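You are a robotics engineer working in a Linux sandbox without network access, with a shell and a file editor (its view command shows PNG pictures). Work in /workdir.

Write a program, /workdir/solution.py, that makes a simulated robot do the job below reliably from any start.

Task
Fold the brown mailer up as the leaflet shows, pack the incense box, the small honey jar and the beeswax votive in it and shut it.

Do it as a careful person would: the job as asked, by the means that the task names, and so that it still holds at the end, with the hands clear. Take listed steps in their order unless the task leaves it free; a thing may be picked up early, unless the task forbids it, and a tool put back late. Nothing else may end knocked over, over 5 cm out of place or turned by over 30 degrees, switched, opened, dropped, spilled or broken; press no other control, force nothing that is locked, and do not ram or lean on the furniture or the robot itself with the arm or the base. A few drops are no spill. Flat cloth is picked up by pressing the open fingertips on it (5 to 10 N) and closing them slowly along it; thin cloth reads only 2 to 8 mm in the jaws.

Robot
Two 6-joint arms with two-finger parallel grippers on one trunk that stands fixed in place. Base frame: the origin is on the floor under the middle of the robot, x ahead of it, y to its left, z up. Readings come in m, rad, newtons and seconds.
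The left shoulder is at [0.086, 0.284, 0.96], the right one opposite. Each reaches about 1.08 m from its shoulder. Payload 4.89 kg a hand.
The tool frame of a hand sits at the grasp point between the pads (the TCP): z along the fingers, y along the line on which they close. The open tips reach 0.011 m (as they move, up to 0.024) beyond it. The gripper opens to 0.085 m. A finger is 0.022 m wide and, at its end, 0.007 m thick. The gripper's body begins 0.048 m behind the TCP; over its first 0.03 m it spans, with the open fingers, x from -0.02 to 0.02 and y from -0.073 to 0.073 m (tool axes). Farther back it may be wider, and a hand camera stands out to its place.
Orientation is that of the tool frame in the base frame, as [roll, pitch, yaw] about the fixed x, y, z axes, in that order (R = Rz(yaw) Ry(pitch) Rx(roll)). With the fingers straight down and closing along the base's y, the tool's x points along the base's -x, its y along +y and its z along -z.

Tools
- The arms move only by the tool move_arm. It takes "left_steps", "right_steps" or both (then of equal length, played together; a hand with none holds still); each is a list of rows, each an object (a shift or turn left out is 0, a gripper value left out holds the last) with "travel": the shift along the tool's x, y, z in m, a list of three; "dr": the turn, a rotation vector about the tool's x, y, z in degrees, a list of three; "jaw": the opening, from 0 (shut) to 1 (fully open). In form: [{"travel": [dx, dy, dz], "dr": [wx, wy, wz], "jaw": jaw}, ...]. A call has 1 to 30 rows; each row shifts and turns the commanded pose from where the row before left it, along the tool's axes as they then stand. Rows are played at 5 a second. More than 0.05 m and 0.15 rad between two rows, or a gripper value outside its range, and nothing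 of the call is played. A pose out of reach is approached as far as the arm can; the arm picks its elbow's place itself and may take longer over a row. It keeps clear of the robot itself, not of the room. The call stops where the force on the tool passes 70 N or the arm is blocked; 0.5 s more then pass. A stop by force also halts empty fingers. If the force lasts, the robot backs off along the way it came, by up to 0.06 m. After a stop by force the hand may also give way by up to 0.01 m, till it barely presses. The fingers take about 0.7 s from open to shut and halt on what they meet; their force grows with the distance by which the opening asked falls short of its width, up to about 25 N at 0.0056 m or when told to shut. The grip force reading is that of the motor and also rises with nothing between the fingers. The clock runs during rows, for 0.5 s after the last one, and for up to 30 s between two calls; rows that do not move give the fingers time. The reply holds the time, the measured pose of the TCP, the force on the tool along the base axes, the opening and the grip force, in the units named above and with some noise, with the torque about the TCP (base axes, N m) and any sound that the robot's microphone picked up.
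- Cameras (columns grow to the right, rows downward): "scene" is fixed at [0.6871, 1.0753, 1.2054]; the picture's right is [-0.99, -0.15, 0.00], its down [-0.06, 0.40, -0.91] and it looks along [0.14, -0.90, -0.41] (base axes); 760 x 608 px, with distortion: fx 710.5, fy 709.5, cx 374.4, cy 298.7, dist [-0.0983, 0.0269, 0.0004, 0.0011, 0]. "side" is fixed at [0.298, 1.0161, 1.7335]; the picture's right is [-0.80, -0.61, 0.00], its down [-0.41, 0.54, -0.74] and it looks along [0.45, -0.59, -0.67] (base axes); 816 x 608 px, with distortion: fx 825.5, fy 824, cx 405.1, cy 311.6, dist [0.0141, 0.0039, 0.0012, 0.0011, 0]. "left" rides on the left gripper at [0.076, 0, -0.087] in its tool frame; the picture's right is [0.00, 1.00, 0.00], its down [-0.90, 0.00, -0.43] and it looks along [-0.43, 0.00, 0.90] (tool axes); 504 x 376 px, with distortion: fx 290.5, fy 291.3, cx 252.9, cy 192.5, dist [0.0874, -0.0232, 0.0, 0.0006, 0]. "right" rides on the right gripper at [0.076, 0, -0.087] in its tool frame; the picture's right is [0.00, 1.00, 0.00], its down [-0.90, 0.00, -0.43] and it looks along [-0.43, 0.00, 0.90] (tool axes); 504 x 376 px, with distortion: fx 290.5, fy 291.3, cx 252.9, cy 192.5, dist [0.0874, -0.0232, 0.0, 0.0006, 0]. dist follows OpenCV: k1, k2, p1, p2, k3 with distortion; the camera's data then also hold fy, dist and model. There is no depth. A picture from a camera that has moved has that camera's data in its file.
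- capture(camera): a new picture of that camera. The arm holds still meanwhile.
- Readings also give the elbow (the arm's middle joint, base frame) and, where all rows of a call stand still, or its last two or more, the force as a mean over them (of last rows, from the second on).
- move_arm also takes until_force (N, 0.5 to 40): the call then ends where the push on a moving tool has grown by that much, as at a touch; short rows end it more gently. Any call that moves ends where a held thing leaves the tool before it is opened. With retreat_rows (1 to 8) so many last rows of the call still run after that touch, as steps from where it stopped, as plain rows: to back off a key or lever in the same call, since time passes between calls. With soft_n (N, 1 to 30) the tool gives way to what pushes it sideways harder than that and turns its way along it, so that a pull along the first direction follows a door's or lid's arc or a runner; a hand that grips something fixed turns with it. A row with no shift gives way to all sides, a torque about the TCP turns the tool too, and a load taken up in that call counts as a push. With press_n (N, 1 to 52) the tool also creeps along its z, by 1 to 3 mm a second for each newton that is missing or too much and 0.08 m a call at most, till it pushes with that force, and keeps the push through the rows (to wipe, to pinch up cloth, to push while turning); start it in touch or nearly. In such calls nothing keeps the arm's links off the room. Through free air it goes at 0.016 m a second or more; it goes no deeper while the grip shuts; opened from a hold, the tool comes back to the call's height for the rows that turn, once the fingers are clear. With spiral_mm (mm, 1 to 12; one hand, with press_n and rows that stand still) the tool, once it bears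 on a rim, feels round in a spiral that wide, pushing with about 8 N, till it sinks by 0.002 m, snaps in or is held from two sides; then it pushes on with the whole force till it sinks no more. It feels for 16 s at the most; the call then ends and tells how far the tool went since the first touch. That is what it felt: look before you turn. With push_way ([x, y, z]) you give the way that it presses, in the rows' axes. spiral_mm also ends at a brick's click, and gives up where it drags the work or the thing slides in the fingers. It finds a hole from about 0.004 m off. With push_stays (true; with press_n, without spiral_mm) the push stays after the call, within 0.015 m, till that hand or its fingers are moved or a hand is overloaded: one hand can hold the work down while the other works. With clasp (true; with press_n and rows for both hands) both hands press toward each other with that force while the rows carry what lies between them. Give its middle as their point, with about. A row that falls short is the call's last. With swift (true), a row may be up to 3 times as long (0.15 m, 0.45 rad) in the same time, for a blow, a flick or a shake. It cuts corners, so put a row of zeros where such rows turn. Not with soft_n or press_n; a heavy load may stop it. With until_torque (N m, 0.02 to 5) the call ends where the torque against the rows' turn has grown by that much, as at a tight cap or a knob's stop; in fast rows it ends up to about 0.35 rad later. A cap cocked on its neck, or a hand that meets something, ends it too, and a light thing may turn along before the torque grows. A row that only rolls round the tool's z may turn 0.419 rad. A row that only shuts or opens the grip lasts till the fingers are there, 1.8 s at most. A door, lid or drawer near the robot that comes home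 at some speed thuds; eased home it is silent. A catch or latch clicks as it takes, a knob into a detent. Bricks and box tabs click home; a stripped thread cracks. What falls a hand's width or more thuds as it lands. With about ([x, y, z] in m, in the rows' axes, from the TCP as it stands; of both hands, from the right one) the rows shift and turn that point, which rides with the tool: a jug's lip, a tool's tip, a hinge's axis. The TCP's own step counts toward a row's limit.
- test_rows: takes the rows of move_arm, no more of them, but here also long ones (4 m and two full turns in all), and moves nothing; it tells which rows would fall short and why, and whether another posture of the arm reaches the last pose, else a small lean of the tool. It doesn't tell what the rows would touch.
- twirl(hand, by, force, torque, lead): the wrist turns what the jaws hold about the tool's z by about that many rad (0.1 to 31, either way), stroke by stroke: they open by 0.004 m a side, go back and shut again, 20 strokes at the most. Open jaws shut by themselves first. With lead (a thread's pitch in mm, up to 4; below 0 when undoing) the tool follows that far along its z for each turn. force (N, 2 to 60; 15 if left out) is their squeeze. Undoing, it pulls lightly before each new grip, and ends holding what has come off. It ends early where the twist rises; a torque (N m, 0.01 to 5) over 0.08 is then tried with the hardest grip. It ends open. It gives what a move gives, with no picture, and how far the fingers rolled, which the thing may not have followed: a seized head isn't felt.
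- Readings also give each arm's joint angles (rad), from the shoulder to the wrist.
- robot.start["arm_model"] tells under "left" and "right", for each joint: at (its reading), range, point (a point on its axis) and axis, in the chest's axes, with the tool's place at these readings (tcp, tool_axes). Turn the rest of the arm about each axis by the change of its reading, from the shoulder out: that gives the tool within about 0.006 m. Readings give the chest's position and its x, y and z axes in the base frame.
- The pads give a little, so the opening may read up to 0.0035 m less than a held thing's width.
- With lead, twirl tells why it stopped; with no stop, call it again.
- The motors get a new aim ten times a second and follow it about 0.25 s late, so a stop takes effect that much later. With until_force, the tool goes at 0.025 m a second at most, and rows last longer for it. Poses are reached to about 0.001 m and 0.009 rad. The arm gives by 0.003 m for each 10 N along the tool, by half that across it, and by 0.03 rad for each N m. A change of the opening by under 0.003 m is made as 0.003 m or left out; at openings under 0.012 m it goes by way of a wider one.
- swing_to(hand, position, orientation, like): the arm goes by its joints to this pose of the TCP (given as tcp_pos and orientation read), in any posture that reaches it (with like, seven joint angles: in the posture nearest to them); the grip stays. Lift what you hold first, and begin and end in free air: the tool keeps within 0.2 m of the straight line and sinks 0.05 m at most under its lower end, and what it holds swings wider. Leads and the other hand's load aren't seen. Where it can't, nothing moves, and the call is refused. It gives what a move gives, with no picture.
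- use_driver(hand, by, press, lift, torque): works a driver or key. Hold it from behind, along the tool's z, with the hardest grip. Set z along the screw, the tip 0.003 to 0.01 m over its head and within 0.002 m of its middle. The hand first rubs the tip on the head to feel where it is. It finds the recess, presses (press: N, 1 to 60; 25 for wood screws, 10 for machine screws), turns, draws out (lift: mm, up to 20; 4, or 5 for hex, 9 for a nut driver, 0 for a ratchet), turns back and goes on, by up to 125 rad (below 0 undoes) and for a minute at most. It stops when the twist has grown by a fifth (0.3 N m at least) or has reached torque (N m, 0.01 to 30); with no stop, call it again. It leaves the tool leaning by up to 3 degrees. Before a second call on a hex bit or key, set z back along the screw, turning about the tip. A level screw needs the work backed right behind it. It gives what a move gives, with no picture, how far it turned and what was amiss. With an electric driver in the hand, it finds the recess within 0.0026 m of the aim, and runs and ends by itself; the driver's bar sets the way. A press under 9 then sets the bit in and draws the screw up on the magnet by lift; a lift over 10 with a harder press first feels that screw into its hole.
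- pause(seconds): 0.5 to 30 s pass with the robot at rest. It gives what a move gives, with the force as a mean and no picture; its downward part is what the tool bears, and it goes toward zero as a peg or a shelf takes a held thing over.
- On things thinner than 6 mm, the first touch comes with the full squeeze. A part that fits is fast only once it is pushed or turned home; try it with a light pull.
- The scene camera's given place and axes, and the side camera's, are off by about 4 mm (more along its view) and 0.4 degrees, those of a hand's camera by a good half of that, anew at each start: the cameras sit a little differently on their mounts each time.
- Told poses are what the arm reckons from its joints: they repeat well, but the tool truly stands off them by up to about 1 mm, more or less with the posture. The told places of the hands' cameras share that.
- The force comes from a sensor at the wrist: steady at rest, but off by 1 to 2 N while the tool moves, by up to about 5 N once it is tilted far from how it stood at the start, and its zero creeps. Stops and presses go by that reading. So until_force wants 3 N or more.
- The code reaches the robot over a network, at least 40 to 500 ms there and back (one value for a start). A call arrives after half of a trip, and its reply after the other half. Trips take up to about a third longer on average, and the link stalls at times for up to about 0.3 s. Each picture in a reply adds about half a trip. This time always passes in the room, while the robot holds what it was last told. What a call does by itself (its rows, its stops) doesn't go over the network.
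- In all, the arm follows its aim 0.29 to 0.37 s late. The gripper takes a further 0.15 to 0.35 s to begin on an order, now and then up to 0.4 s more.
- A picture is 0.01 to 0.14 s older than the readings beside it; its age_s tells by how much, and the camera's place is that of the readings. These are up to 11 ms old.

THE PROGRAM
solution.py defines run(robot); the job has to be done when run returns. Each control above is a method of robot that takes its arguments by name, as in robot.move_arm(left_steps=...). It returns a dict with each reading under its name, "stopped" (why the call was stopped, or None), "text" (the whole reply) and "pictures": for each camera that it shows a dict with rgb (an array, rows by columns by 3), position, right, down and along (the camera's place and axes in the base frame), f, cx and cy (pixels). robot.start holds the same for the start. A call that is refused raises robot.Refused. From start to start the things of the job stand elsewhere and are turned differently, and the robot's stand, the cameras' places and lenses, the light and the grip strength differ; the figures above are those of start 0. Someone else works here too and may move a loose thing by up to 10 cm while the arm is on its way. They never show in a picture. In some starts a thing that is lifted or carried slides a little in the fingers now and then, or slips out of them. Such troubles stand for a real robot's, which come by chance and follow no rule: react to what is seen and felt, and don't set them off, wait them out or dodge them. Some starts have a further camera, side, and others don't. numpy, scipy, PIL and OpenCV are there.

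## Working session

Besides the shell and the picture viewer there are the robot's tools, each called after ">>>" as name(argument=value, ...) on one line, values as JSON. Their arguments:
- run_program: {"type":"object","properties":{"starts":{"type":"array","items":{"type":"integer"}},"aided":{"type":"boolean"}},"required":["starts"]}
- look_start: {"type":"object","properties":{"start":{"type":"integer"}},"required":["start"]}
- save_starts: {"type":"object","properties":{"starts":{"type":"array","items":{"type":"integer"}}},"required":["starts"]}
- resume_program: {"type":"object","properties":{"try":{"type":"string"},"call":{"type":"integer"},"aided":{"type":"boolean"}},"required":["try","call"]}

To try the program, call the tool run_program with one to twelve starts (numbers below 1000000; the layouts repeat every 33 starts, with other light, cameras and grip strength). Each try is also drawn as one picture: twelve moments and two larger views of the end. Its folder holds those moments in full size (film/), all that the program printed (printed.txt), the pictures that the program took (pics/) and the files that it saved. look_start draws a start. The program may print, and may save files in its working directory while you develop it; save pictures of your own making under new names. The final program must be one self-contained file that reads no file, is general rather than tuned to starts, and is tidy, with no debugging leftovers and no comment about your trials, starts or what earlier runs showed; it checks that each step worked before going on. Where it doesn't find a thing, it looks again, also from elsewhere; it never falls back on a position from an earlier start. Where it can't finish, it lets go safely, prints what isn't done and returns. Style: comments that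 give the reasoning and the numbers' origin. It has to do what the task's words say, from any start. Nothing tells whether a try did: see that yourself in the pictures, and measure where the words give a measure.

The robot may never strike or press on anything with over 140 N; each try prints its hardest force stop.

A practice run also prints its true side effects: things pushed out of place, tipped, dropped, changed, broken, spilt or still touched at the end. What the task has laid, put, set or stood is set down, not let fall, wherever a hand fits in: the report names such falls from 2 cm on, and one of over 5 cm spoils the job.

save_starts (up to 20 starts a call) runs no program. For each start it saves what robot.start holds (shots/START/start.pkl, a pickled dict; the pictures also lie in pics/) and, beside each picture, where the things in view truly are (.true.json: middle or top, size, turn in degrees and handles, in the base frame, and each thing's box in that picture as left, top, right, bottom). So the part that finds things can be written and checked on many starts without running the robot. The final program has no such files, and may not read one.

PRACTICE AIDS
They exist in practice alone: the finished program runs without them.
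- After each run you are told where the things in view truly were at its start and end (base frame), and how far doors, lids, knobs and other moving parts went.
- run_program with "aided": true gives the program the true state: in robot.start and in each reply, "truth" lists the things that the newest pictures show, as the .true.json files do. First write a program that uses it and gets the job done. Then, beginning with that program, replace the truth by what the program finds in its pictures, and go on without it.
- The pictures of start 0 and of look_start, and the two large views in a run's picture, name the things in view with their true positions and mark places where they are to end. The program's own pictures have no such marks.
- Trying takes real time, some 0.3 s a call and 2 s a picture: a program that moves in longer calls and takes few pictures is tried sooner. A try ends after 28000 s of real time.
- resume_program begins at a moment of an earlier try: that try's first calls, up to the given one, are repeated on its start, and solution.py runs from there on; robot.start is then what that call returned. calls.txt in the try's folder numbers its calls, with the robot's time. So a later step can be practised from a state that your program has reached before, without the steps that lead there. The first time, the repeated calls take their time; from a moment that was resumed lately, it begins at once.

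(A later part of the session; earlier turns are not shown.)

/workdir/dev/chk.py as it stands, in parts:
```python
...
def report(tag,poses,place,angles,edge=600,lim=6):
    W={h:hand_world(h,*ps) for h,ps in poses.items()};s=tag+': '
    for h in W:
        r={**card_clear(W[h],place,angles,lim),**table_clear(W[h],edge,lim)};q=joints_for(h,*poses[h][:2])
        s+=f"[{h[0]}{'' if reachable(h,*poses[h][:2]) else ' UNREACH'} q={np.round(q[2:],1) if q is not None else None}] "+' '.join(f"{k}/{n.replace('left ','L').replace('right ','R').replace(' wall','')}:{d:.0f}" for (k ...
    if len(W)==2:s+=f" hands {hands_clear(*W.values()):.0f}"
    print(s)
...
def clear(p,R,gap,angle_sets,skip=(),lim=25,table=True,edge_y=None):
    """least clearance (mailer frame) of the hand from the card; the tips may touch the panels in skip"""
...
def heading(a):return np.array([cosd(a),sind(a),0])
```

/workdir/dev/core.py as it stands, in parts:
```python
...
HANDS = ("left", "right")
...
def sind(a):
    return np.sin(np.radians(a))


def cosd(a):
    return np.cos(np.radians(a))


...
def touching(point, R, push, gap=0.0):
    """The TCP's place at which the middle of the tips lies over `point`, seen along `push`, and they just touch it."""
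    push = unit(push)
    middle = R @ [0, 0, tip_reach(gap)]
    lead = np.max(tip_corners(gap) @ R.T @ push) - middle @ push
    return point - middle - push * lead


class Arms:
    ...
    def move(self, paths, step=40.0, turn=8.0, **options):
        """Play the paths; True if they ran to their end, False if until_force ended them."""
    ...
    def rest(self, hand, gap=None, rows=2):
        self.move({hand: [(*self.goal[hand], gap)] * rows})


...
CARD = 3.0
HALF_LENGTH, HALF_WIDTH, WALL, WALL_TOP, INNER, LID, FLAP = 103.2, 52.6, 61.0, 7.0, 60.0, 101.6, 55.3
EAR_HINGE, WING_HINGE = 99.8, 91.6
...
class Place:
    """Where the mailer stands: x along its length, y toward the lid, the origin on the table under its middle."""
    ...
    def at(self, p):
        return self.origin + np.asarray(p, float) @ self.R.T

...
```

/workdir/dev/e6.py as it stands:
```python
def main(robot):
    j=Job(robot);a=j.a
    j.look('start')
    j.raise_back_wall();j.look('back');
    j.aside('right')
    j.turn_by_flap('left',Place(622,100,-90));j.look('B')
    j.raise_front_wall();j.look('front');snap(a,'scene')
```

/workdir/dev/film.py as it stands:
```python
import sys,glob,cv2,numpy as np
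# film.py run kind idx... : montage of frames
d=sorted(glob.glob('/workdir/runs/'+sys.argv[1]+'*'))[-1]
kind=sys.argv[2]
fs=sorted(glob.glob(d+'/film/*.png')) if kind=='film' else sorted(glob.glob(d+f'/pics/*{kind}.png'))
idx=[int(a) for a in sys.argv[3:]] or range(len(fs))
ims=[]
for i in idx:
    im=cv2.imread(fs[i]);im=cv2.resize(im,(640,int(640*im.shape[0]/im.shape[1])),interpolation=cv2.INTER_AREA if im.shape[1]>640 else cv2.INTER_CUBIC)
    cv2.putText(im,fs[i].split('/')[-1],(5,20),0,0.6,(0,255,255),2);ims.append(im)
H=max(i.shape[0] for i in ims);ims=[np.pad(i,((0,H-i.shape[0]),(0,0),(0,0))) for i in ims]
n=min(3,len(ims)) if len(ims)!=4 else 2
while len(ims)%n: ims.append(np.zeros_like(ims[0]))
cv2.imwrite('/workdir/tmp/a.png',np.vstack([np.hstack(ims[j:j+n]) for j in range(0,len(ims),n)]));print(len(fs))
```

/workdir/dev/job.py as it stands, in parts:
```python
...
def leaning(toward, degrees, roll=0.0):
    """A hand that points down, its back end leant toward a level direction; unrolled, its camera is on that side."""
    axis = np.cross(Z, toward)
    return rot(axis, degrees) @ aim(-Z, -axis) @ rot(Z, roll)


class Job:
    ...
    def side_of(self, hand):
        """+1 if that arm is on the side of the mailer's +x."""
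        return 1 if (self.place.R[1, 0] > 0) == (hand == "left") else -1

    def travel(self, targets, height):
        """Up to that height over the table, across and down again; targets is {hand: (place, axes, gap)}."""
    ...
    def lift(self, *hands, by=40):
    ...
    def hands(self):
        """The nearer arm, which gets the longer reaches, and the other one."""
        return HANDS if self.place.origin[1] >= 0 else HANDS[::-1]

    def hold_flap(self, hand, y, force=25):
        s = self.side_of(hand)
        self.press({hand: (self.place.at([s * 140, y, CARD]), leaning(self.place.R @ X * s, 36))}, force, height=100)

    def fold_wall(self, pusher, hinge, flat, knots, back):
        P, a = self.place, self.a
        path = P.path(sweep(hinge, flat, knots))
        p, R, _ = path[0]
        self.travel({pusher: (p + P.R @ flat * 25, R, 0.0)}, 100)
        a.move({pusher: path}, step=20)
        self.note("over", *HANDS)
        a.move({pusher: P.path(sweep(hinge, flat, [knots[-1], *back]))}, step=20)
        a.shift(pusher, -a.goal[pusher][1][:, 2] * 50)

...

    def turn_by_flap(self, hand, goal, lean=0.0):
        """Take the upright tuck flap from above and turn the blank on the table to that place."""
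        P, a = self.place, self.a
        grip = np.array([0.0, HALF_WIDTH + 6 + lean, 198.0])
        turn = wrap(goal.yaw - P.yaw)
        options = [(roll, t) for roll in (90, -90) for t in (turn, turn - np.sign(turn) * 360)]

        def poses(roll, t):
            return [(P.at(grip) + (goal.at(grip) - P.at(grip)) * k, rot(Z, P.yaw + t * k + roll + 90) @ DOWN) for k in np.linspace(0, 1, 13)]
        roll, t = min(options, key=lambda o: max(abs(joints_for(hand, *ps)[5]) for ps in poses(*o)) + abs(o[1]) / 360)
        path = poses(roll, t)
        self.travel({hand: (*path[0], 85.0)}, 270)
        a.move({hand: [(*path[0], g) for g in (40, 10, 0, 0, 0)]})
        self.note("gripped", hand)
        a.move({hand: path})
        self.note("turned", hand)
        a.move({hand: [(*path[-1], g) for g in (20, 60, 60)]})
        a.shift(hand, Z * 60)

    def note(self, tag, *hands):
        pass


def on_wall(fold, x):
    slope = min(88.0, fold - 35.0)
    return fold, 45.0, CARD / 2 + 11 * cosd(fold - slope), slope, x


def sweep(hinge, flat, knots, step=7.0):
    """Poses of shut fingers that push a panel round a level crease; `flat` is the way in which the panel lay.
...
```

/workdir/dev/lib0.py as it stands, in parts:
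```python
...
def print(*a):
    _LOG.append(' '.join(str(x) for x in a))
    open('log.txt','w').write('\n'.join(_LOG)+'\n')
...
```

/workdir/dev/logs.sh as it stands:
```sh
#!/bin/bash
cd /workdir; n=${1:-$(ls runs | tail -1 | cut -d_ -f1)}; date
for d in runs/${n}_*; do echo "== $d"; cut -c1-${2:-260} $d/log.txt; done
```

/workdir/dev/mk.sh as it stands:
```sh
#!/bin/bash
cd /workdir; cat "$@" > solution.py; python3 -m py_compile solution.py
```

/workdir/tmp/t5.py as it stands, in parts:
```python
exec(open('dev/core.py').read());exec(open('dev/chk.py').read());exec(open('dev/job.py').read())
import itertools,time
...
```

>>> resume_program(try="013_start16", call=25, aided=true)

```text
start 16: the program ran to its end; ended at 95 s after 19 calls; force stops 0; side effects: gift left side is still touched; picture: runs/015_start16/film.png
truly, at the start (base frame, m): brown mailer middle [0.842, 0.251, 0.741], turned 88.0 degrees; incense box middle [0.714, -0.174, 0.753], turned -66.0 degrees; brown mailer inside top [0.838, 0.251, 0.743], turned 88.0 degrees; small honey jar middle [0.924, 0.436, 0.759], turned -161.0 degrees; beeswax votive middle [0.735, 0.456, 0.756], turned -122.0 degrees; brown mailer right lid wing middle [0.682, 0.371, 0.741], turned to 0.0 degrees (shut 90.0, open 0.0); brown mailer left lid wing middle [0.674, 0.143, 0.741], turned to 0.0 degrees (shut 90.0, open 0.0); brown mailer right back ear middle [0.766, 0.377, 0.741], turned to 0.0 degrees (shut 90.0, open 0.0); brown mailer left back ear middle [0.756, 0.131, 0.741], turned to 0.0 degrees (shut 90.0, open 0.0); brown mailer tuck flap middle [0.6, 0.26, 0.741], turned to -0.0 degrees (shut 90.0, open 0.0); brown mailer right inner wall middle [0.85, 0.452, 0.741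], turned to 0.0 degrees (shut 90.0, open 0.0); brown mailer right wall top middle [0.849, 0.419, 0.741], turned to 0.0 degrees (shut 90.0, open 0.0); brown mailer lid middle [0.678, 0.257, 0.741], turned to -0.0 degrees (shut 90.0, open 0.0); brown mailer left inner wall middle [0.835, 0.05, 0.741], turned to 0.0 degrees (shut 90.0, open 0.0); brown mailer right outer wall middle [0.848, 0.385, 0.741], turned to -0.0 degrees (shut 90.0, open 0.0); brown mailer left wall top middle [0.836, 0.083, 0.741], turned to 0.0 degrees (shut 90.0, open 0.0)
truly, at the end (base frame, m): brown mailer middle [0.799, 0.1, 0.741], turned 88.0 degrees; incense box middle [0.714, -0.174, 0.753], turned -66.0 degrees; brown mailer inside top [0.795, 0.1, 0.743], turned 88.0 degrees; small honey jar middle [0.924, 0.436, 0.759], turned -161.0 degrees; beeswax votive middle [0.735, 0.456, 0.756], turned -122.0 degrees; brown mailer left wall top middle [0.794, -0.068, 0.741], turned to 0.5 degrees (shut 90.0, open 0.0); brown mailer left outer wall middle [0.795, -0.034, 0.741], turned to -0.0 degrees (shut 90.0, open 0.0); brown mailer left inner wall middle [0.793, -0.101, 0.742], turned to 0.1 degrees (shut 90.0, open 0.0); brown mailer left back ear middle [0.715, -0.021, 0.751], turned to 0.1 degrees (shut 90.0, open 0.0); brown mailer left front ear middle [0.877, -0.026, 0.742], turned to 1.3 degrees (shut 90.0, open 0.0); brown mailer tuck flap middle [0.689, 0.103, 0.889], turned to -1.0 degrees (shut 90.0, open 0.0); brown mailer left lid wing middle [0.685, -0.011, 0.811], turned to -1.3 degrees (shut 90.0, open 0.0); brown mailer back wall middle [0.717, 0.102, 0.751], turned to 18.1 degrees (shut 90.0, open 0.0); brown mailer front wall middle [0.882, 0.097, 0.742], turned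 to 0.0 degrees (shut 90.0, open 0.0); brown mailer lid middle [0.689, 0.103, 0.811], turned to 72.6 degrees (shut 90.0, open 0.0); brown mailer right lid wing middle [0.692, 0.217, 0.812], turned to -1.3 degrees (shut 90.0, open 0.0)
truly, parts that move: brown mailer right lid wing turns from 90 (shut) to 0 (open) degrees: 0 at the start, -2.4 to 0 on the way, -1.3 at the end; brown mailer left lid wing turns from 90 (shut) to 0 (open) degrees: 0 at the start, -2.4 to 0 on the way, -1.3 at the end; brown mailer right back ear turns from 90 (shut) to 0 (open) degrees: 0 at the start, 0 to 0.1 on the way, 0 at the end; brown mailer left back ear turns from 90 (shut) to 0 (open) degrees: 0 at the start, 0 to 0.1 on the way, 0.1 at the end; brown mailer tuck flap turns from 90 (shut) to 0 (open) degrees: -0 at the start, -1.3 to 1.3 on the way, -1 at the end; brown mailer right inner wall turns from 90 (shut) to 0 (open) degrees: 0 at the start, 0 to 0 on the way, 0 at the end; brown mailer right wall top turns from 90 (shut) to 0 (open) degrees: 0 at the start, 0 to 0.1 on the way, 0.1 at the end; brown mailer lid turns from 90 (shut) to 0 (open) degrees: -0 at the start, -0 to 138.4 on the way, 72.6 at the end
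```

```bash
cd /workdir; dev/logs.sh; python3 dev/film.py 015 film 6 7 8 9 10 11
```

```text
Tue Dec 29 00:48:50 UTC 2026
== runs/015_start16
start #0 t=40.0 box [798, 99, 742] 88 
over #7 t=59.9 box [799, 100, 741] 88 back=61 Lwing=-2 lid=138 Rwing=-2 | l F[-1.7  0.2  9.4] e[-0.3 -0.2  5.7] g0.0 | r F[-7.6 -1.  25.5] e[ 0.3  0.3 12.5] g0.0
back #10 t=66.4 box [799, 99, 742] 88 back=18 lid=79
gripped #13 t=79.3 box [799, 99, 742] 88 back=18 lid=79 | l F[ 0.   0.8 -1. ] e[ 0.9 -1.2 -1.5] g0.0
turned #14 t=85.0 box [799, 99, 744] 88 tilt 3 back=18 lid=73 | l F[ 0.5  0.5 -0.6] e[ 0.6 -0.8 -0.6] g0.0
B #16 t=88.5 box [799, 99, 741] 88 back=18 lid=73
~~~~~~^^^^^^^^^^^^^^^^^^^^^^^^^^^^^^^^^^^^^^^^^^^^^^^^^^^^^^^^^^^^^^^^^^^^^^^^^^^^^^^^^^^^^^^
                   [on_wall(110, 30 * s), on_wall(70, 30 * s)])
                   ^^^^^^^^^^^^^^^^^^^^^^^^^^^^^^^^^^^^^^^^^^^^
  File "solution.py", line 351, in fold_wall
    self.travel({pusher: (p + P.R @ flat * 25, R, 0.0)}, 100)
    ~~~~~~~~~~~^^^^^^^^^^^^^^^^^^^^^^^^^^^^^^^^^^^^^^^^^^^^^^
  File "solution.py", line 286, in travel
    a.move(paths)
    ~~~~~~^^^^^^^
  File "solution.py", line 137, in move
    raise Trouble(f"the {h} hand can't reach {np.round(p)} {np.round(R[:, 2], 2)} {joints_for(h, p, R)}")
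<run_path>.Trouble: the left hand can't reach [795.  67. 930.] [-0.4 -0.2 -0.9] None

12
```

View /workdir/tmp/a.png

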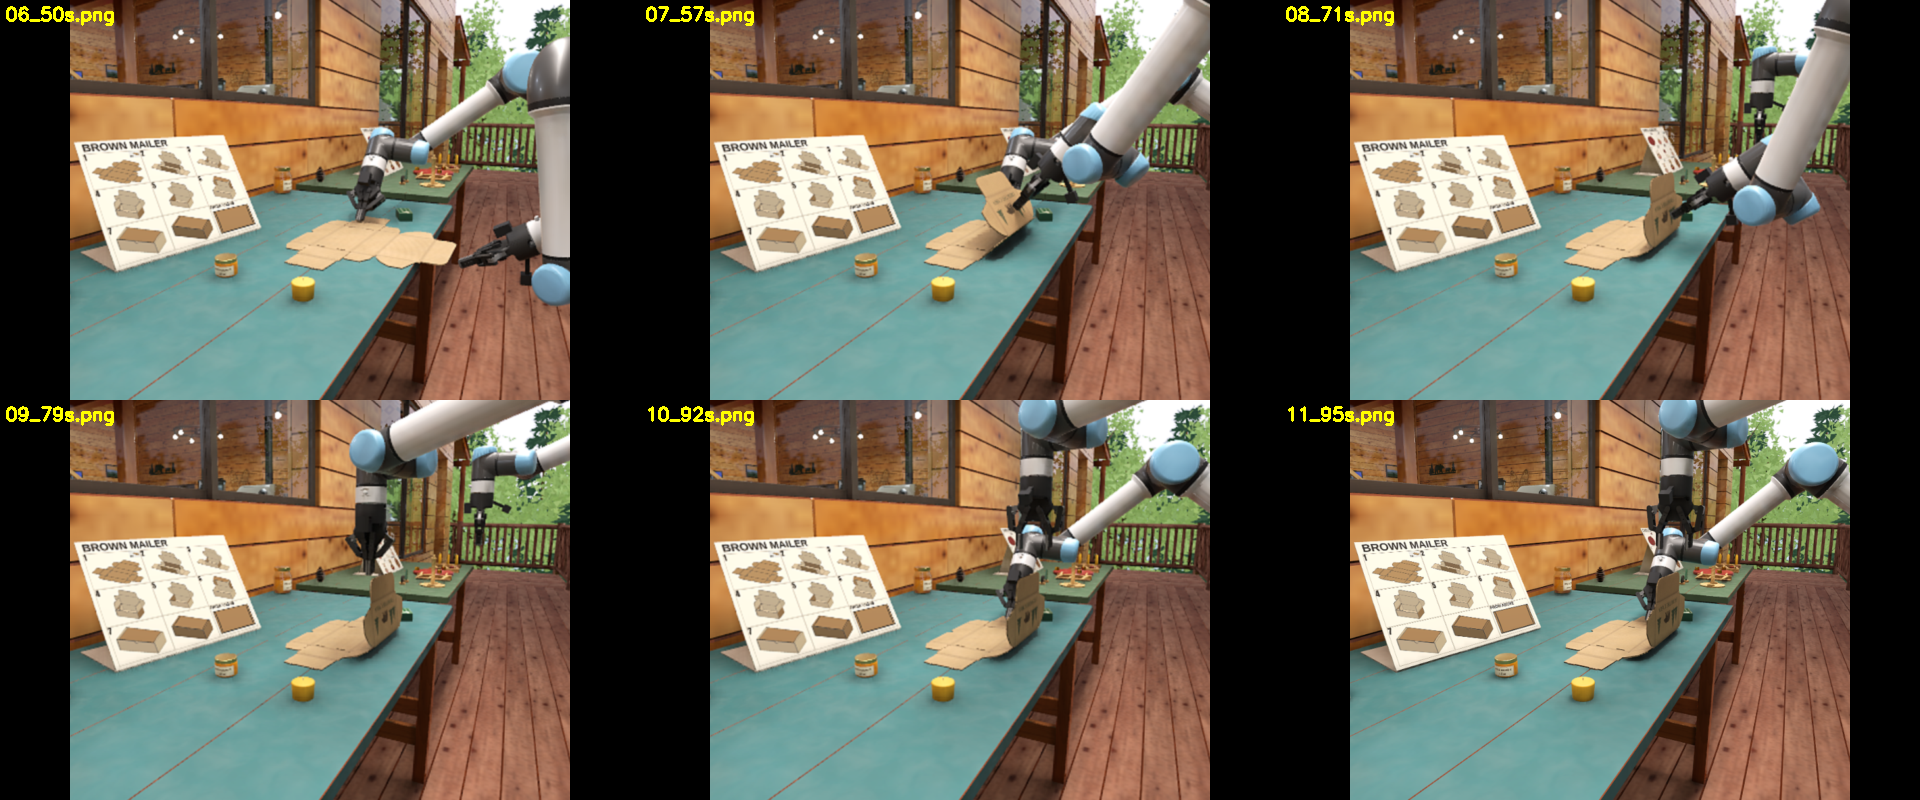

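```bash
cd /workdir
python3 - <<'E'
s=open('dev/job.py').read()
a=s.index('    def fold_wall');b=s.index('    def turn_by_flap')
s=s[:a]+'''    def stroke(self, hand, hinge, flat, knots, height=None):
        """Come up to the first knot along the fingers, sweep through them all, and draw back."""
        path = self.place.path(sweep(hinge, flat, knots))
        before, after = ((p - R[:, 2] * 30, R, 0.0) for p, R, _ in (path[0], path[-1]))
        if height:
            self.travel({hand: before}, height)
        self.a.move({hand: [before, *path, after]}, step=25)

    def raise_back_wall(self):
        pusher, holder = self.hands()
        self.hold_flap(holder, -24)
        x, hinge = 20 * self.side_of(holder), np.array([0, HALF_WIDTH, CARD / 2])
        self.stroke(pusher, hinge, Y, [(-3, 211, 18, 30, x), (30, 204, 12.5, 30, x), (55, 204, 11, 30, x), (115, 204, 9, 70, x),
                                       (45, 204, 12, 20, x)], 100)
        self.note("lifted", *HANDS)
        self.stroke(pusher, hinge, Y, [on_wall(f, x) for f in (50, 125, 146, 125, 72)])
        self.lift(holder)

    def raise_front_wall(self):
        pusher, holder = self.hands()
        self.hold_flap(holder, 8, 28)
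        x, hinge = 60 * self.side_of(holder), np.array([0, -HALF_WIDTH, CARD / 2])
        self.stroke(pusher, hinge, -Y, [(-8, 56, 17, 30, x), (30, 50, 12.5, 30, x), (65, 47, 11, 30, x),
                                        *(on_wall(f, x) for f in (125, 146, 125, 72))], 100)
        self.lift(holder)

'''+s[b:]
open('dev/job.py','w').write(s)
E
cat > tmp/t4.py <<'E'
exec(open('dev/core.py').read());exec(open('dev/chk.py').read());exec(open('dev/job.py').read())
np.set_printoptions(precision=1,suppress=True)
P=Place(622,100,-90)
K=[on_wall(110, 60), on_wall(125, 60), on_wall(146, 60)]
path=P.path(sweep(np.array([0,-HALF_WIDTH,1.5]),-Y,K,step=100))
Rh=leaning(-Y,36);hold=(touching(P.at([140,8,3]),Rh,-Z),Rh,0)
for k,ps in zip(K,path):
    report(f'{k[0]:.0f}',{'left':ps,'right':hold},P,{'back wall':84,'lid':6,'front wall':max(0,k[0])},598,lim=12)
P=Place(798,100,90)
K=[(115, 204, 9, 70, -20),(45, 204, 12, 20, -20),on_wall(50, -20), on_wall(70, -20),on_wall(125, -20), on_wall(146, -20)]
path=P.path(sweep(np.array([0,HALF_WIDTH,1.5]),Y,K,step=200))
hold=(touching(P.at([-140,-24,3]),Rh,-Z),Rh,0)
for k,ps in zip(K,path):
    report(f'{k[0]:.0f}',{'left':ps,'right':hold},P,{'back wall':max(57,k[0]),'lid':6},598,lim=12)
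E
python3 tmp/t4.py;dev/mk.sh dev/core.py dev/job.py dev/dbg.py dev/e6.py
```

```text
110: [l q=[1.9 2.7 1.7 0.5]] f+/front:1 f-/front:1 [r q=[ 1.8  2.7  1.  -1.4]] f+/Router:-0 f+/Rwall top:12 f-/Router:-0 f-/Rwall top:12 f+/table:3 f-/table:3  hands 60
125: [l q=[1.7 2.3 1.6 0.4]] f+/front:1 f-/front:1 [r q=[ 1.8  2.7  1.  -1.4]] f+/Router:-0 f+/Rwall top:12 f-/Router:-0 f-/Rwall top:12 f+/table:3 f-/table:3  hands 38
146: [l q=[1.7 2.3 1.6 0.4]] f+/front:1 f-/front:1 [r q=[ 1.8  2.7  1.  -1.4]] f+/Rfront ear:8 f+/Router:-0 f+/Rwall top:12 f-/Router:-0 f-/Rwall top:12 f+/table:3 f-/table:3  hands 35
115: [l q=[1.2 2.3 1.7 0.3]]  [r q=[ 1.2  2.3  0.9 -1.4]] f+/Louter:-0 f+/Lwall top:12 f-/Louter:-0 f-/Lwall top:12 f+/table:3 f-/table:3  hands 143
45: [l q=[2.1 4.1 2.1 0.2]]  [r q=[ 1.2  2.3  0.9 -1.4]] f+/Louter:-0 f+/Lwall top:12 f-/Louter:-0 f-/Lwall top:12 f+/table:3 f-/table:3  hands 233
50: [l q=[1.8 4.2 2.  0.1]] f+/back:8 f+/lid:12 f-/back:8 f-/lid:12 cam/table:10 [r q=[ 1.2  2.3  0.9 -1.4]] f+/Louter:-0 f+/Lwall top:12 f-/Louter:-0 f-/Lwall top:12 f+/table:3 f-/table:3  hands 150
70: [l q=[1.8 3.7 1.9 0.2]] f+/back:1 f+/lid:6 f-/back:1 f-/lid:6 [r q=[ 1.2  2.3  0.9 -1.4]] f+/Louter:-0 f+/Lwall top:12 f-/Louter:-0 f-/Lwall top:12 f+/table:3 f-/table:3  hands 142
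125: [l q=[1.2 2.1 1.6 0.3]] f+/back:1 f+/lid:6 f-/back:1 f-/lid:6 [r q=[ 1.2  2.3  0.9 -1.4]] f+/Louter:-0 f+/Lwall top:12 f-/Louter:-0 f-/Lwall top:12 f+/table:3 f-/table:3  hands 81
146: [l q=[1.2 2.1 1.6 0.3]] f+/back:1 f+/lid:6 f-/back:1 f-/lid:6 [r q=[ 1.2  2.3  0.9 -1.4]] f+/Louter:-0 f+/Lwall top:12 f-/Louter:-0 f-/Lwall top:12 knuckle/Llid wing:7 f+/table:3 f-/table:3  hands 77
```

>>> resume_program(try="013_start16", call=25, aided=true)

```text
start 16: the program ran to its end; ended at 104 s after 20 calls; force stops 0; side effects: gift left side is still touched; picture: runs/016_start16/film.png
truly, at the start (base frame, m): brown mailer middle [0.842, 0.251, 0.741], turned 88.0 degrees; incense box middle [0.714, -0.174, 0.753], turned -66.0 degrees; brown mailer inside top [0.838, 0.251, 0.743], turned 88.0 degrees; small honey jar middle [0.924, 0.436, 0.759], turned -161.0 degrees; beeswax votive middle [0.735, 0.456, 0.756], turned -122.0 degrees; brown mailer right lid wing middle [0.682, 0.371, 0.741], turned to 0.0 degrees (shut 90.0, open 0.0); brown mailer left lid wing middle [0.674, 0.143, 0.741], turned to 0.0 degrees (shut 90.0, open 0.0); brown mailer right back ear middle [0.766, 0.377, 0.741], turned to 0.0 degrees (shut 90.0, open 0.0); brown mailer left back ear middle [0.756, 0.131, 0.741], turned to 0.0 degrees (shut 90.0, open 0.0); brown mailer tuck flap middle [0.6, 0.26, 0.741], turned to -0.0 degrees (shut 90.0, open 0.0); brown mailer right inner wall middle [0.85, 0.452, 0.741], turned to 0.0 degrees (shut 90.0, open 0.0); brown mailer right wall top middle [0.849, 0.419, 0.741], turned to 0.0 degrees (shut 90.0, open 0.0); brown mailer lid middle [0.678, 0.257, 0.741], turned to -0.0 degrees (shut 90.0, open 0.0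); brown mailer left inner wall middle [0.835, 0.05, 0.741], turned to 0.0 degrees (shut 90.0, open 0.0); brown mailer right outer wall middle [0.848, 0.385, 0.741], turned to -0.0 degrees (shut 90.0, open 0.0); brown mailer left wall top middle [0.836, 0.083, 0.741], turned to 0.0 degrees (shut 90.0, open 0.0)
truly, at the end (base frame, m): brown mailer middle [0.845, 0.096, 0.741], turned 91.0 degrees; incense box middle [0.714, -0.174, 0.753], turned -66.0 degrees; brown mailer inside top [0.841, 0.096, 0.743], turned 91.0 degrees; small honey jar middle [0.924, 0.436, 0.759], turned -161.0 degrees; beeswax votive middle [0.735, 0.456, 0.756], turned -122.0 degrees; brown mailer left wall top middle [0.849, -0.072, 0.741], turned to 0.5 degrees (shut 90.0, open 0.0); brown mailer left outer wall middle [0.848, -0.038, 0.741], turned to -0.0 degrees (shut 90.0, open 0.0); brown mailer left inner wall middle [0.85, -0.105, 0.742], turned to 0.1 degrees (shut 90.0, open 0.0); brown mailer left back ear middle [0.779, -0.028, 0.765], turned to -1.4 degrees (shut 90.0, open 0.0); brown mailer left front ear middle [0.93, -0.025, 0.742], turned to 1.3 degrees (shut 90.0, open 0.0); brown mailer tuck flap middle [0.687, 0.092, 0.899], turned to 1.1 degrees (shut 90.0, open 0.0); brown mailer left lid wing middle [0.733, -0.021, 0.834], turned to 0.0 degrees (shut 90.0, open 0.0); brown mailer back wall middle [0.775, 0.094, 0.767], turned to 55.8 degrees (shut 90.0, open 0.0); brown mailer lid middle [0.73, 0.093, 0.834], turned to 0.4 degrees (shut 90.0, open 0.0); brown mailer front wall middle [0.928, 0.098, 0.742], turned to 0.1 degrees (shut 90.0, open 0.0); brown mailer right lid wing middle [0.727, 0.208, 0.834], turned to 0.0 degrees (shut 90.0, open 0.0)
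truly, parts that move: brown mailer right lid wing turns from 90 (shut) to 0 (open) degrees: 0 at the start, 0 to 0 on the way, 0 at the end; brown mailer left lid wing turns from 90 (shut) to 0 (open) degrees: 0 at the start, 0 to 0 on the way, 0 at the end; brown mailer right back ear turns from 90 (shut) to 0 (open) degrees: 0 at the start, -0.9 to 0 on the way, -0.9 at the end; brown mailer left back ear turns from 90 (shut) to 0 (open) degrees: 0 at the start, -1.4 to 0.1 on the way, -1.4 at the end; brown mailer tuck flap turns from 90 (shut) to 0 (open) degrees: -0 at the start, -0 to 3.3 on the way, 1.1 at the end; brown mailer right inner wall turns from 90 (shut) to 0 (open) degrees: 0 at the start, 0 to 0 on the way, 0 at the end; brown mailer right wall top turns from 90 (shut) to 0 (open) degrees: 0 at the start, 0 to 0.1 on the way, 0 at the end; brown mailer lid turns from 90 (shut) to 0 (open) degrees: -0 at the start, -0 to 9.8 on the way, 0.4 at the end
```

```bash
cd /workdir; dev/logs.sh; python3 dev/film.py 016 film 9 10 11
```

```text
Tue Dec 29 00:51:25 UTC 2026
== runs/016_start16
start #0 t=40.0 box [798, 99, 742] 88 
lifted #7 t=63.8 box [799, 100, 742] 88 back=47 | l F[0.2 3.5 0. ] e[ 0.6 -0.8 -1.4] g0.0 | r F[-8.5 -0.9 26. ] e[ 0.3  0.3 12.5] g0.0
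back #10 t=73.9 box [807, 100, 741] 86 back=62
gripped #13 t=87.4 box [845, 96, 742] 91 back=62 | l F[ 0.3  0.5 -0.9] e[ 1.1 -1.  -0.8] g0.0
turned #14 t=93.2 box [845, 96, 743] 91 tilt 1 back=56 | l F[0.4 0.8 0.1] e[ 0.2 -1.8 -0.6] g0.0
B #16 t=96.7 box [845, 96, 742] 91 back=56
~~~~~^^^^^^^^^^^^^^^^^^^^^^^^^^^^^^^^^^^^^^^^^^^^^^^^^^^^^^^^^^^^^^^^^^^^^^^^^^^^^^^^^^^^^
                                    *(on_wall(f, x) for f in (125, 146, 125, 72))], 100)
                                    ^^^^^^^^^^^^^^^^^^^^^^^^^^^^^^^^^^^^^^^^^^^^^^^^^^^^
  File "solution.py", line 352, in stroke
    self.travel({hand: before}, height)
    ~~~~~~~~~~~^^^^^^^^^^^^^^^^^^^^^^^^
  File "solution.py", line 286, in travel
    a.move(paths)
    ~~~~~~^^^^^^^
  File "solution.py", line 137, in move
    raise Trouble(f"the {h} hand can't reach {np.round(p)} {np.round(R[:, 2], 2)} {joints_for(h, p, R)}")
<run_path>.Trouble: the left hand can't reach [827.  72. 925.] [-0.5 -0.2 -0.9] None

12
```

View /workdir/tmp/a.png

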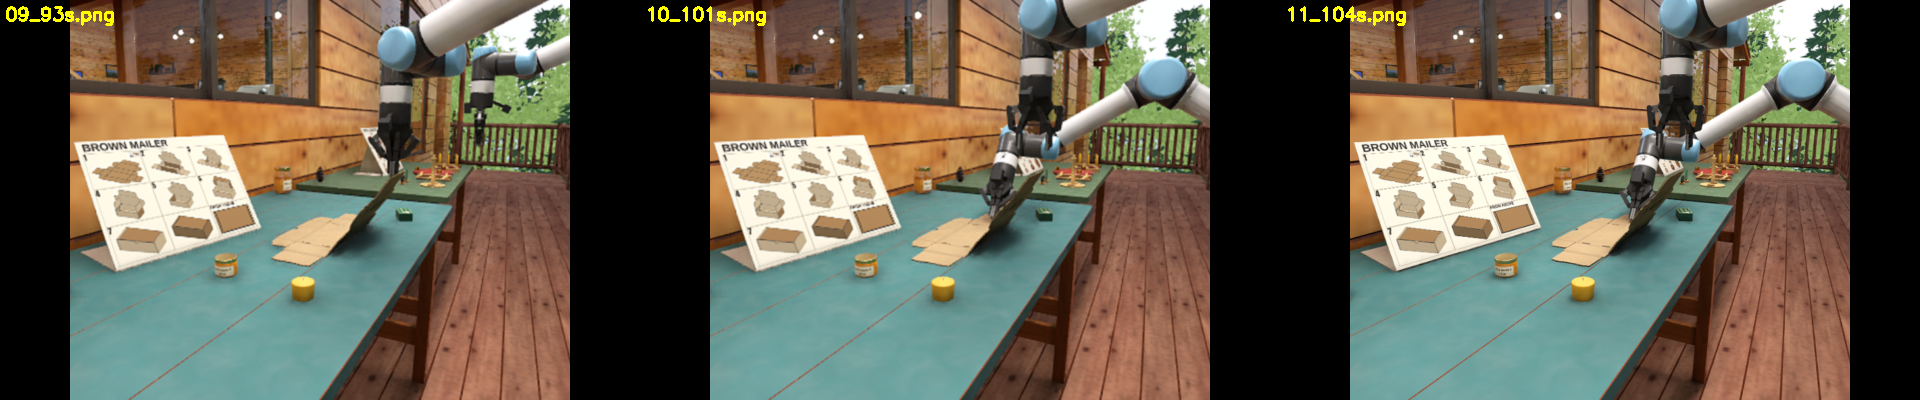

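```bash
cd /workdir; python3 - <<'E'
s=open('dev/job.py').read()
a=s.index('    def stroke');b=s.index('    def turn_by_flap')
s=s[:a]+'''    def stroke(self, hand, hinge, flat, there, back, height=None):
        """Come up along the fingers, sweep through the knots `there`, dwell, ease off through `back` and draw away."""
        there, back = (self.place.path(sweep(hinge, flat, knots)) for knots in (there, [there[-1], *back]))
        before, after = ((p - R[:, 2] * 30, R, 0.0) for p, R, _ in (there[0], back[-1]))
        if height:
            self.travel({hand: before}, height)
        self.a.move({hand: [before, *there]}, step=25)
        self.a.rest(hand, rows=4)
        self.note("bent", *HANDS)
        self.a.move({hand: [*back, after]}, step=30)

    def raise_back_wall(self):
        pusher, holder = self.hands()
        self.hold_flap(holder, -24, 32)
        x, hinge = 55 * self.side_of(holder), np.array([0, HALF_WIDTH, CARD / 2])
        self.stroke(pusher, hinge, Y, [(-3, 211, 18, 30, x), (30, 204, 12.5, 30, x), (55, 200, 11, 30, x), (132, 198, 9, 85, x)],
                    [(52, 200, 12, 22, x)], 100)
        self.note("lifted", *HANDS)
        self.stroke(pusher, hinge, Y, [on_wall(55, x), on_wall(125, x), on_wall(147, x, 51)], [on_wall(125, x), on_wall(72, x)])
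        self.lift(holder)

    def raise_front_wall(self):
        pusher, holder = self.hands()
        self.hold_flap(holder, 8, 32)
        x, hinge = 60 * self.side_of(holder), np.array([0, -HALF_WIDTH, CARD / 2])
        self.stroke(pusher, hinge, -Y, [(-8, 56, 17, 30, x), (30, 50, 12.5, 30, x), on_wall(65, x), on_wall(125, x), on_wall(147, x, 51)],
                    [on_wall(125, x), on_wall(72, x)], 100)
        self.lift(holder)

'''+s[b:]
s=s.replace('''def on_wall(fold, x):
    slope = min(88.0, fold - 35.0)
    return fold, 45.0, CARD / 2 + 11 * cosd(fold - slope), slope, x''','''def on_wall(fold, x, radius=54.0):
    slope = min(88.0, fold - 35.0)
    return fold, radius - 11 * sind(fold - slope), CARD / 2 + 10.5 * cosd(fold - slope), slope, x''')
open('dev/job.py','w').write(s)
E
dev/mk.sh dev/core.py dev/job.py dev/dbg.py dev/e6.py
```

```text
(no output)
```

>>> resume_program(try="013_start16", call=25, aided=true)

```text
start 16: the program ran to its end; ended at 110 s after 23 calls; force stops 0; side effects: gift right side is still touched; picture: runs/017_start16/film.png
truly, at the start (base frame, m): brown mailer middle [0.842, 0.251, 0.741], turned 88.0 degrees; incense box middle [0.714, -0.174, 0.753], turned -66.0 degrees; brown mailer inside top [0.838, 0.251, 0.743], turned 88.0 degrees; small honey jar middle [0.924, 0.436, 0.759], turned -161.0 degrees; beeswax votive middle [0.735, 0.456, 0.756], turned -122.0 degrees; brown mailer right lid wing middle [0.682, 0.371, 0.741], turned to 0.0 degrees (shut 90.0, open 0.0); brown mailer left lid wing middle [0.674, 0.143, 0.741], turned to 0.0 degrees (shut 90.0, open 0.0); brown mailer right back ear middle [0.766, 0.377, 0.741], turned to 0.0 degrees (shut 90.0, open 0.0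); brown mailer left back ear middle [0.756, 0.131, 0.741], turned to 0.0 degrees (shut 90.0, open 0.0); brown mailer tuck flap middle [0.6, 0.26, 0.741], turned to -0.0 degrees (shut 90.0, open 0.0); brown mailer right inner wall middle [0.85, 0.452, 0.741], turned to 0.0 degrees (shut 90.0, open 0.0); brown mailer right wall top middle [0.849, 0.419, 0.741], turned to 0.0 degrees (shut 90.0, open 0.0); brown mailer lid middle [0.678, 0.257, 0.741], turned to -0.0 degrees (shut 90.0, open 0.0); brown mailer left inner wall middle [0.835, 0.05, 0.741], turned to 0.0 degrees (shut 90.0, open 0.0); brown mailer right outer wall middle [0.848, 0.385, 0.741], turned to -0.0 degrees (shut 90.0, open 0.0); brown mailer left wall top middle [0.836, 0.083, 0.741], turned to 0.0 degrees (shut 90.0, open 0.0)
truly, at the end (base frame, m): brown mailer middle [0.621, 0.101, 0.741], turned -90.0 degrees; incense box middle [0.694, -0.19, 0.753], turned -30.0 degrees; brown mailer inside top [0.625, 0.101, 0.743], turned -90.0 degrees; small honey jar middle [0.924, 0.436, 0.759], turned -161.0 degrees; beeswax votive middle [0.735, 0.456, 0.756], turned -122.0 degrees; brown mailer right wall top middle [0.621, -0.067, 0.741], turned to 0.5 degrees (shut 90.0, open 0.0); brown mailer right outer wall middle [0.621, -0.033, 0.741], turned to -0.0 degrees (shut 90.0, open 0.0); brown mailer right inner wall middle [0.621, -0.1, 0.742], turned to 0.0 degrees (shut 90.0, open 0.0); brown mailer right back ear middle [0.681, -0.022, 0.77], turned to -1.0 degrees (shut 90.0, open 0.0); brown mailer right front ear middle [0.54, -0.022, 0.741], turned to 0.0 degrees (shut 90.0, open 0.0); brown mailer front wall middle [0.538, 0.101, 0.741], turned to -0.0 degrees (shut 90.0, open 0.0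); brown mailer right lid wing middle [0.698, -0.013, 0.851], turned to 0.0 degrees (shut 90.0, open 0.0); brown mailer back wall middle [0.681, 0.101, 0.771], turned to 76.8 degrees (shut 90.0, open 0.0); brown mailer lid middle [0.698, 0.101, 0.851], turned to 1.2 degrees (shut 90.0, open 0.0); brown mailer left front ear middle [0.539, 0.224, 0.742], turned to 0.4 degrees (shut 90.0, open 0.0); brown mailer tuck flap middle [0.714, 0.101, 0.927], turned to 1.5 degrees (shut 90.0, open 0.0)
truly, parts that move: brown mailer right lid wing turns from 90 (shut) to 0 (open) degrees: 0 at the start, 0 to 0 on the way, 0 at the end; brown mailer left lid wing turns from 90 (shut) to 0 (open) degrees: 0 at the start, 0 to 0 on the way, 0 at the end; brown mailer right back ear turns from 90 (shut) to 0 (open) degrees: 0 at the start, -1 to 0 on the way, -1 at the end; brown mailer left back ear turns from 90 (shut) to 0 (open) degrees: 0 at the start, -12.8 to 0.1 on the way, -1 at the end; brown mailer tuck flap turns from 90 (shut) to 0 (open) degrees: -0 at the start, -0 to 3.2 on the way, 1.5 at the end; brown mailer right inner wall turns from 90 (shut) to 0 (open) degrees: 0 at the start, 0 to 0 on the way, 0 at the end; brown mailer right wall top turns from 90 (shut) to 0 (open) degrees: 0 at the start, 0 to 0.5 on the way, 0.5 at the end; brown mailer lid turns from 90 (shut) to 0 (open) degrees: -0 at the start, -0 to 9.8 on the way, 1.2 at the end
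```

```bash
cd /workdir; dev/logs.sh
```

```text
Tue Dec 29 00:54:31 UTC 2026
== runs/017_start16
start #0 t=40.0 box [798, 99, 742] 88 
bent #8 t=61.8 box [798, 100, 742] 88 back=125 lid=9 tuck flap=3 | l F[ 0.1  1.3 -0.5] e[ 0.3 -1.  -0.3] g0.0 | r F[-10.9  -1.9  33.7] e[ 0.4 -0.2 15.8] g0.0
lifted #9 t=65.3 box [798, 100, 742] 88 back=63 tuck flap=2 | l F[0.5 2.8 0.4] e[-0.1 -0.3 -1.5] g0.0 | r F[-10.2  -1.   33. ] e[ 0.4 -0.2 15.8] g0.0
bent #11 t=72.2 box [799, 100, 742] 88 back=142 Lbe=-13 | l F[-3.1  2.   7.8] e[ 0.4 -0.3  4.9] g0.0 | r F[-9.6 -1.6 33.2] e[ 0.5 -0.2 15.8] g0.0
back #13 t=76.9 box [799, 99, 742] 88 back=77
gripped #16 t=90.4 box [802, 95, 742] 88 back=86 tuck flap=2 | l F[ 0.1  0.3 -0.3] e[-0.1 -1.2 -0.6] g2.7
turned #17 t=96.2 box [620, 101, 742] -90 back=86 lid=2 tuck flap=2 | l F[ 0.7  0.2 -0.7] e[-0.5 -0.8 -0.5] g2.7
B #19 t=99.7 box [621, 101, 741] -90 back=77 tuck flap=2
   text: 110.2 ["left hand out of reach, approached as far as the arm can: row 17 (row 17: the arm would meet the robot's body; short by 0.012 m and 0.0 rad)"]
 [(-8, 56, 17, 30, x), (30, 50, 12.5, 30, x), on_wall(65, x), on_wall(125, x), on_wall(147, x, 51)],
    ~~~~~~~~~~~^^^^^^^^^^^^^^^^^^^^^^^^^^^^^^^^^^^^^^^^^^^^^^^^^^^^^^^^^^^^^^^^^^^^^^^^^^^^^^^^^^^^^^^^^^^^^^^^^^^^^^^^^^^^^^^^^^^^^^^
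                [on_wall(125, x), on_wall(72, x)], 100)
                ^^^^^^^^^^^^^^^^^^^^^^^^^^^^^^^^^^^^^^^
  File "solution.py", line 352, in stroke
    self.travel({hand: before}, height)
    ~~~~~~~~~~~^^^^^^^^^^^^^^^^^^^^^^^^
  File "solution.py", line 286, in travel
    a.move(paths)
    ~~~~~~^^^^^^^
  File "solution.py", line 167, in move
    raise Trouble(f"the {h} hand ended {off:.0f} mm short")
<run_path>.Trouble: the left hand ended 42 mm short
```

```bash
cd /workdir; python3 - <<'E'
s=open('dev/job.py').read()
s=s.replace("[(-3, 211, 18, 30, x), (30, 204, 12.5, 30, x), (55, 200, 11, 30, x), (132, 198, 9, 85, x)]","[*(under_edge(f, 218, 30, x) for f in (-3, 15, 30)), (55, 200, 11, 30, x), (132, 198, 9, 85, x)]")
s=s.replace("[(-8, 56, 17, 30, x), (30, 50, 12.5, 30, x), on_wall(65, x), on_wall(125, x), on_wall(147, x, 51)]","[*(under_edge(f, WALL, 42, x) for f in (-8, 17, 42)), on_wall(77, x), on_wall(125, x), on_wall(152, x, 51)]")
s=s.replace("on_wall(147, x, 51)","on_wall(152, x, 51)").replace("p - R[:, 2] * 30, R, 0.0","p - R[:, 2] * 20, R, 0.0")
s=s.replace("def on_wall(",'''def under_edge(fold, length, slope, x, bite=13.0):
    """The knot at which a panel's free edge lies on the fingers' upper side, `bite` from their tips."""
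    d = slope - fold
    return fold, length - bite * cosd(d) + 11 * sind(d), CARD / 2 + bite * sind(d) + 11 * cosd(d), slope, x


def on_wall(''')
open('dev/job.py','w').write(s)
E
sed -i 's/Place(622/Place(630/' dev/e6.py; dev/mk.sh dev/core.py dev/job.py dev/dbg.py dev/e6.py
cat > tmp/t5.py <<'E'
exec(open('dev/core.py').read());exec(open('dev/chk.py').read());exec(open('dev/job.py').read())
import itertools,time,sys
def ear_pose(front,e,az,lean,roll,r=38,z=12):
    s=-1 if front else 1
    along=np.array([cosd(e),-s*sind(e),0]);out=np.array([sind(e),s*cosd(e),0])
    R=leaning(heading(az),lean,roll)
    pt=np.array([EAR_HINGE,s*HALF_WIDTH,0])+along*r+out*1.5
    p=touching(pt+Z*z,R,-out)
    return p,R
for front in (0,1):
    name='right front ear' if front else 'right back ear'
    E=(-15,15,45,75,105,130,155)
    table={}
    for az,lean,roll in itertools.product(range(-90,91,30),(15,30,42),(0,45,90,135,-45,-90,-135,180)):
        row=[]
        for e in E:
            p,R=ear_pose(front,e,az,lean,roll)
            sets=[{'back wall':b,'lid':2,'front wall':f,name:e} for b,f in((78,78),(92,92))]
            # the swept ear is judged on the upright wall only
            c=clear(p,R,0,[{'back wall':88,'lid':2,'front wall':88,name:e}],skip=(name,'base','right outer wall'),lim=15)
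            row.append(c[0])
        table[az,lean,roll]=row
    print(name)
    for k,row in sorted(table.items(),key=lambda kv:-min(kv[1]))[:8]:print(k,np.round(row).astype(int))
    for i,e in enumerate(E):print(e,[(k,round(r[i])) for k,r in sorted(table.items(),key=lambda kv:-kv[1][i])[:4]])
E
time python3 tmp/t5.py
```

```text
right back ear
(-30, 42, 90) [-9 -2  5 10 13 13  9]
(0, 42, 0) [ -3   4   9  14  14   2 -10]
(0, 42, 180) [ -3   4   7  15  15   2 -10]
(-30, 42, 45) [-11  -2   6   9  13  15   7]
(-30, 42, -90) [-11  -3   4  10  13  13  12]
(-30, 42, 0) [-12  -3   5   8  -3   0   2]
(-30, 42, 180) [-12  -3   5   8  -3   0   2]
(0, 42, 90) [ -3   5   9  12  12  -1 -12]
-15 [((90, 42, 135), 14), ((90, 42, 180), 14), ((90, 42, 0), 13), ((90, 42, -45), 13)]
15 [((60, 42, 135), 14), ((60, 42, 0), 13), ((90, 42, 0), 13), ((60, 42, -45), 13)]
45 [((60, 42, -135), 14), ((60, 42, 45), 13), ((30, 42, 45), 12), ((30, 42, -135), 12)]
75 [((0, 42, 180), 15), ((0, 42, 0), 14), ((0, 42, 90), 12), ((0, 42, -90), 12)]
105 [((0, 42, 180), 15), ((0, 42, 0), 14), ((-30, 42, 45), 13), ((0, 42, -90), 13)]
130 [((-30, 42, 45), 15), ((-30, 42, 90), 13), ((-30, 42, -90), 13), ((-60, 30, 0), 9)]
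155 [((-60, 30, 0), 12), ((-60, 30, 45), 12), ((-30, 42, -90), 12), ((-90, 30, 0), 11)]
right front ear
(0, 42, 135) [-2  6  8 12 15 12  4]
(0, 42, -45) [-3  6  8 12 14 12  4]
(0, 42, 90) [-4  4  9 12 13 10  4]
(0, 30, 135) [-7  2  5  8 12  9 -6]
(0, 30, -45) [-8  2  5  8 11  9 -6]
(0, 30, 90) [-8  2  6  7  6  5 -2]
(0, 42, 0) [-3  4  9 14 14  9 -8]
(0, 42, 180) [-3  4 11 15 15  9 -8]
-15 [((-90, 42, -135), 14), ((-90, 42, 180), 14), ((-90, 42, 0), 13), ((-90, 42, 45), 13)]
15 [((-60, 42, -135), 14), ((-90, 42, 135), 14), ((-60, 42, 180), 14), ((-90, 42, 180), 14)]
45 [((-30, 42, -135), 14), ((-60, 42, 135), 14), ((-30, 42, 180), 14), ((-60, 42, 180), 14)]
75 [((-30, 42, 135), 15), ((0, 42, 180), 15), ((-30, 42, 180), 15), ((0, 42, 0), 14)]
105 [((0, 42, 135), 15), ((0, 42, 180), 15), ((0, 42, -45), 14), ((0, 42, 0), 14)]
130 [((0, 42, 135), 12), ((0, 42, -45), 12), ((0, 42, 90), 10), ((0, 30, 135), 9)]
155 [((0, 42, 90), 4), ((0, 42, 135), 4), ((0, 42, -45), 4), ((30, 15, 135), 2)]
real	0m12.724s
user	0m12.424s
sys	0m0.072s
```

>>> resume_program(try="013_start16", call=25, aided=true)

```text
start 16: the program ran to its end; ended at 123 s after 28 calls; force stops 0; side effects: none; picture: runs/018_start16/film.png
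truly, at the start (base frame, m): brown mailer middle [0.842, 0.251, 0.741], turned 88.0 degrees; incense box middle [0.714, -0.174, 0.753], turned -66.0 degrees; brown mailer inside top [0.838, 0.251, 0.743], turned 88.0 degrees; small honey jar middle [0.924, 0.436, 0.759], turned -161.0 degrees; beeswax votive middle [0.735, 0.456, 0.756], turned -122.0 degrees; brown mailer right lid wing middle [0.682, 0.371, 0.741], turned to 0.0 degrees (shut 90.0, open 0.0); brown mailer left lid wing middle [0.674, 0.143, 0.741], turned to 0.0 degrees (shut 90.0, open 0.0); brown mailer right back ear middle [0.766, 0.377, 0.741], turned to 0.0 degrees (shut 90.0, open 0.0); brown mailer left back ear middle [0.756, 0.131, 0.741], turned to 0.0 degrees (shut 90.0, open 0.0); brown mailer tuck flap middle [0.6, 0.26, 0.741], turned to -0.0 degrees (shut 90.0, open 0.0); brown mailer right inner wall middle [0.85, 0.452, 0.741], turned to 0.0 degrees (shut 90.0, open 0.0); brown mailer right wall top middle [0.849, 0.419, 0.741], turned to 0.0 degrees (shut 90.0, open 0.0); brown mailer lid middle [0.678, 0.257, 0.741], turned to -0.0 degrees (shut 90.0, open 0.0); brown mailer left inner wall middle [0.835, 0.05, 0.741], turned to 0.0 degrees (shut 90.0, open 0.0); brown mailer right outer wall middle [0.848, 0.385, 0.741], turned to -0.0 degrees (shut 90.0, open 0.0); brown mailer left wall top middle [0.836, 0.083, 0.741], turned to 0.0 degrees (shut 90.0, open 0.0)
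truly, at the end (base frame, m): brown mailer middle [0.634, 0.102, 0.741], turned -92.0 degrees; incense box middle [0.692, -0.188, 0.753], turned -30.0 degrees; brown mailer inside top [0.638, 0.102, 0.743], turned -92.0 degrees; small honey jar middle [0.924, 0.436, 0.759], turned -161.0 degrees; beeswax votive middle [0.735, 0.456, 0.756], turned -122.0 degrees; brown mailer right wall top middle [0.627, -0.066, 0.742], turned to 0.6 degrees (shut 90.0, open 0.0); brown mailer right outer wall middle [0.628, -0.032, 0.742], turned to 0.0 degrees (shut 90.0, open 0.0); brown mailer right back ear middle [0.689, -0.023, 0.769], turned to -5.3 degrees (shut 90.0, open 0.0); brown mailer right inner wall middle [0.625, -0.099, 0.742], turned to 0.0 degrees (shut 90.0, open 0.0); brown mailer right front ear middle [0.569, -0.018, 0.77], turned to -4.4 degrees (shut 90.0, open 0.0); brown mailer right lid wing middle [0.704, -0.015, 0.851], turned to 0.0 degrees (shut 90.0, open 0.0); brown mailer front wall middle [0.575, 0.105, 0.771], turned to 78.6 degrees (shut 90.0, open 0.0); brown mailer back wall middle [0.693, 0.1, 0.771], turned to 77.8 degrees (shut 90.0, open 0.0); brown mailer lid middle [0.709, 0.099, 0.851], turned to 1.2 degrees (shut 90.0, open 0.0); brown mailer left front ear middle [0.579, 0.227, 0.77], turned to -4.4 degrees (shut 90.0, open 0.0); brown mailer tuck flap middle [0.723, 0.098, 0.928], turned to 1.4 degrees (shut 90.0, open 0.0)
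truly, parts that move: brown mailer right lid wing turns from 90 (shut) to 0 (open) degrees: 0 at the start, 0 to 0 on the way, 0 at the end; brown mailer left lid wing turns from 90 (shut) to 0 (open) degrees: 0 at the start, 0 to 0 on the way, 0 at the end; brown mailer right back ear turns from 90 (shut) to 0 (open) degrees: 0 at the start, -5.9 to 0 on the way, -5.3 at the end; brown mailer left back ear turns from 90 (shut) to 0 (open) degrees: 0 at the start, -18.6 to 0.1 on the way, -5.9 at the end; brown mailer tuck flap turns from 90 (shut) to 0 (open) degrees: -0 at the start, -0 to 3.1 on the way, 1.4 at the end; brown mailer right inner wall turns from 90 (shut) to 0 (open) degrees: 0 at the start, 0 to 0 on the way, 0 at the end; brown mailer right wall top turns from 90 (shut) to 0 (open) degrees: 0 at the start, 0 to 0.6 on the way, 0.6 at the end; brown mailer lid turns from 90 (shut) to 0 (open) degrees: -0 at the start, -0 to 9.2 on the way, 1.2 at the end
```

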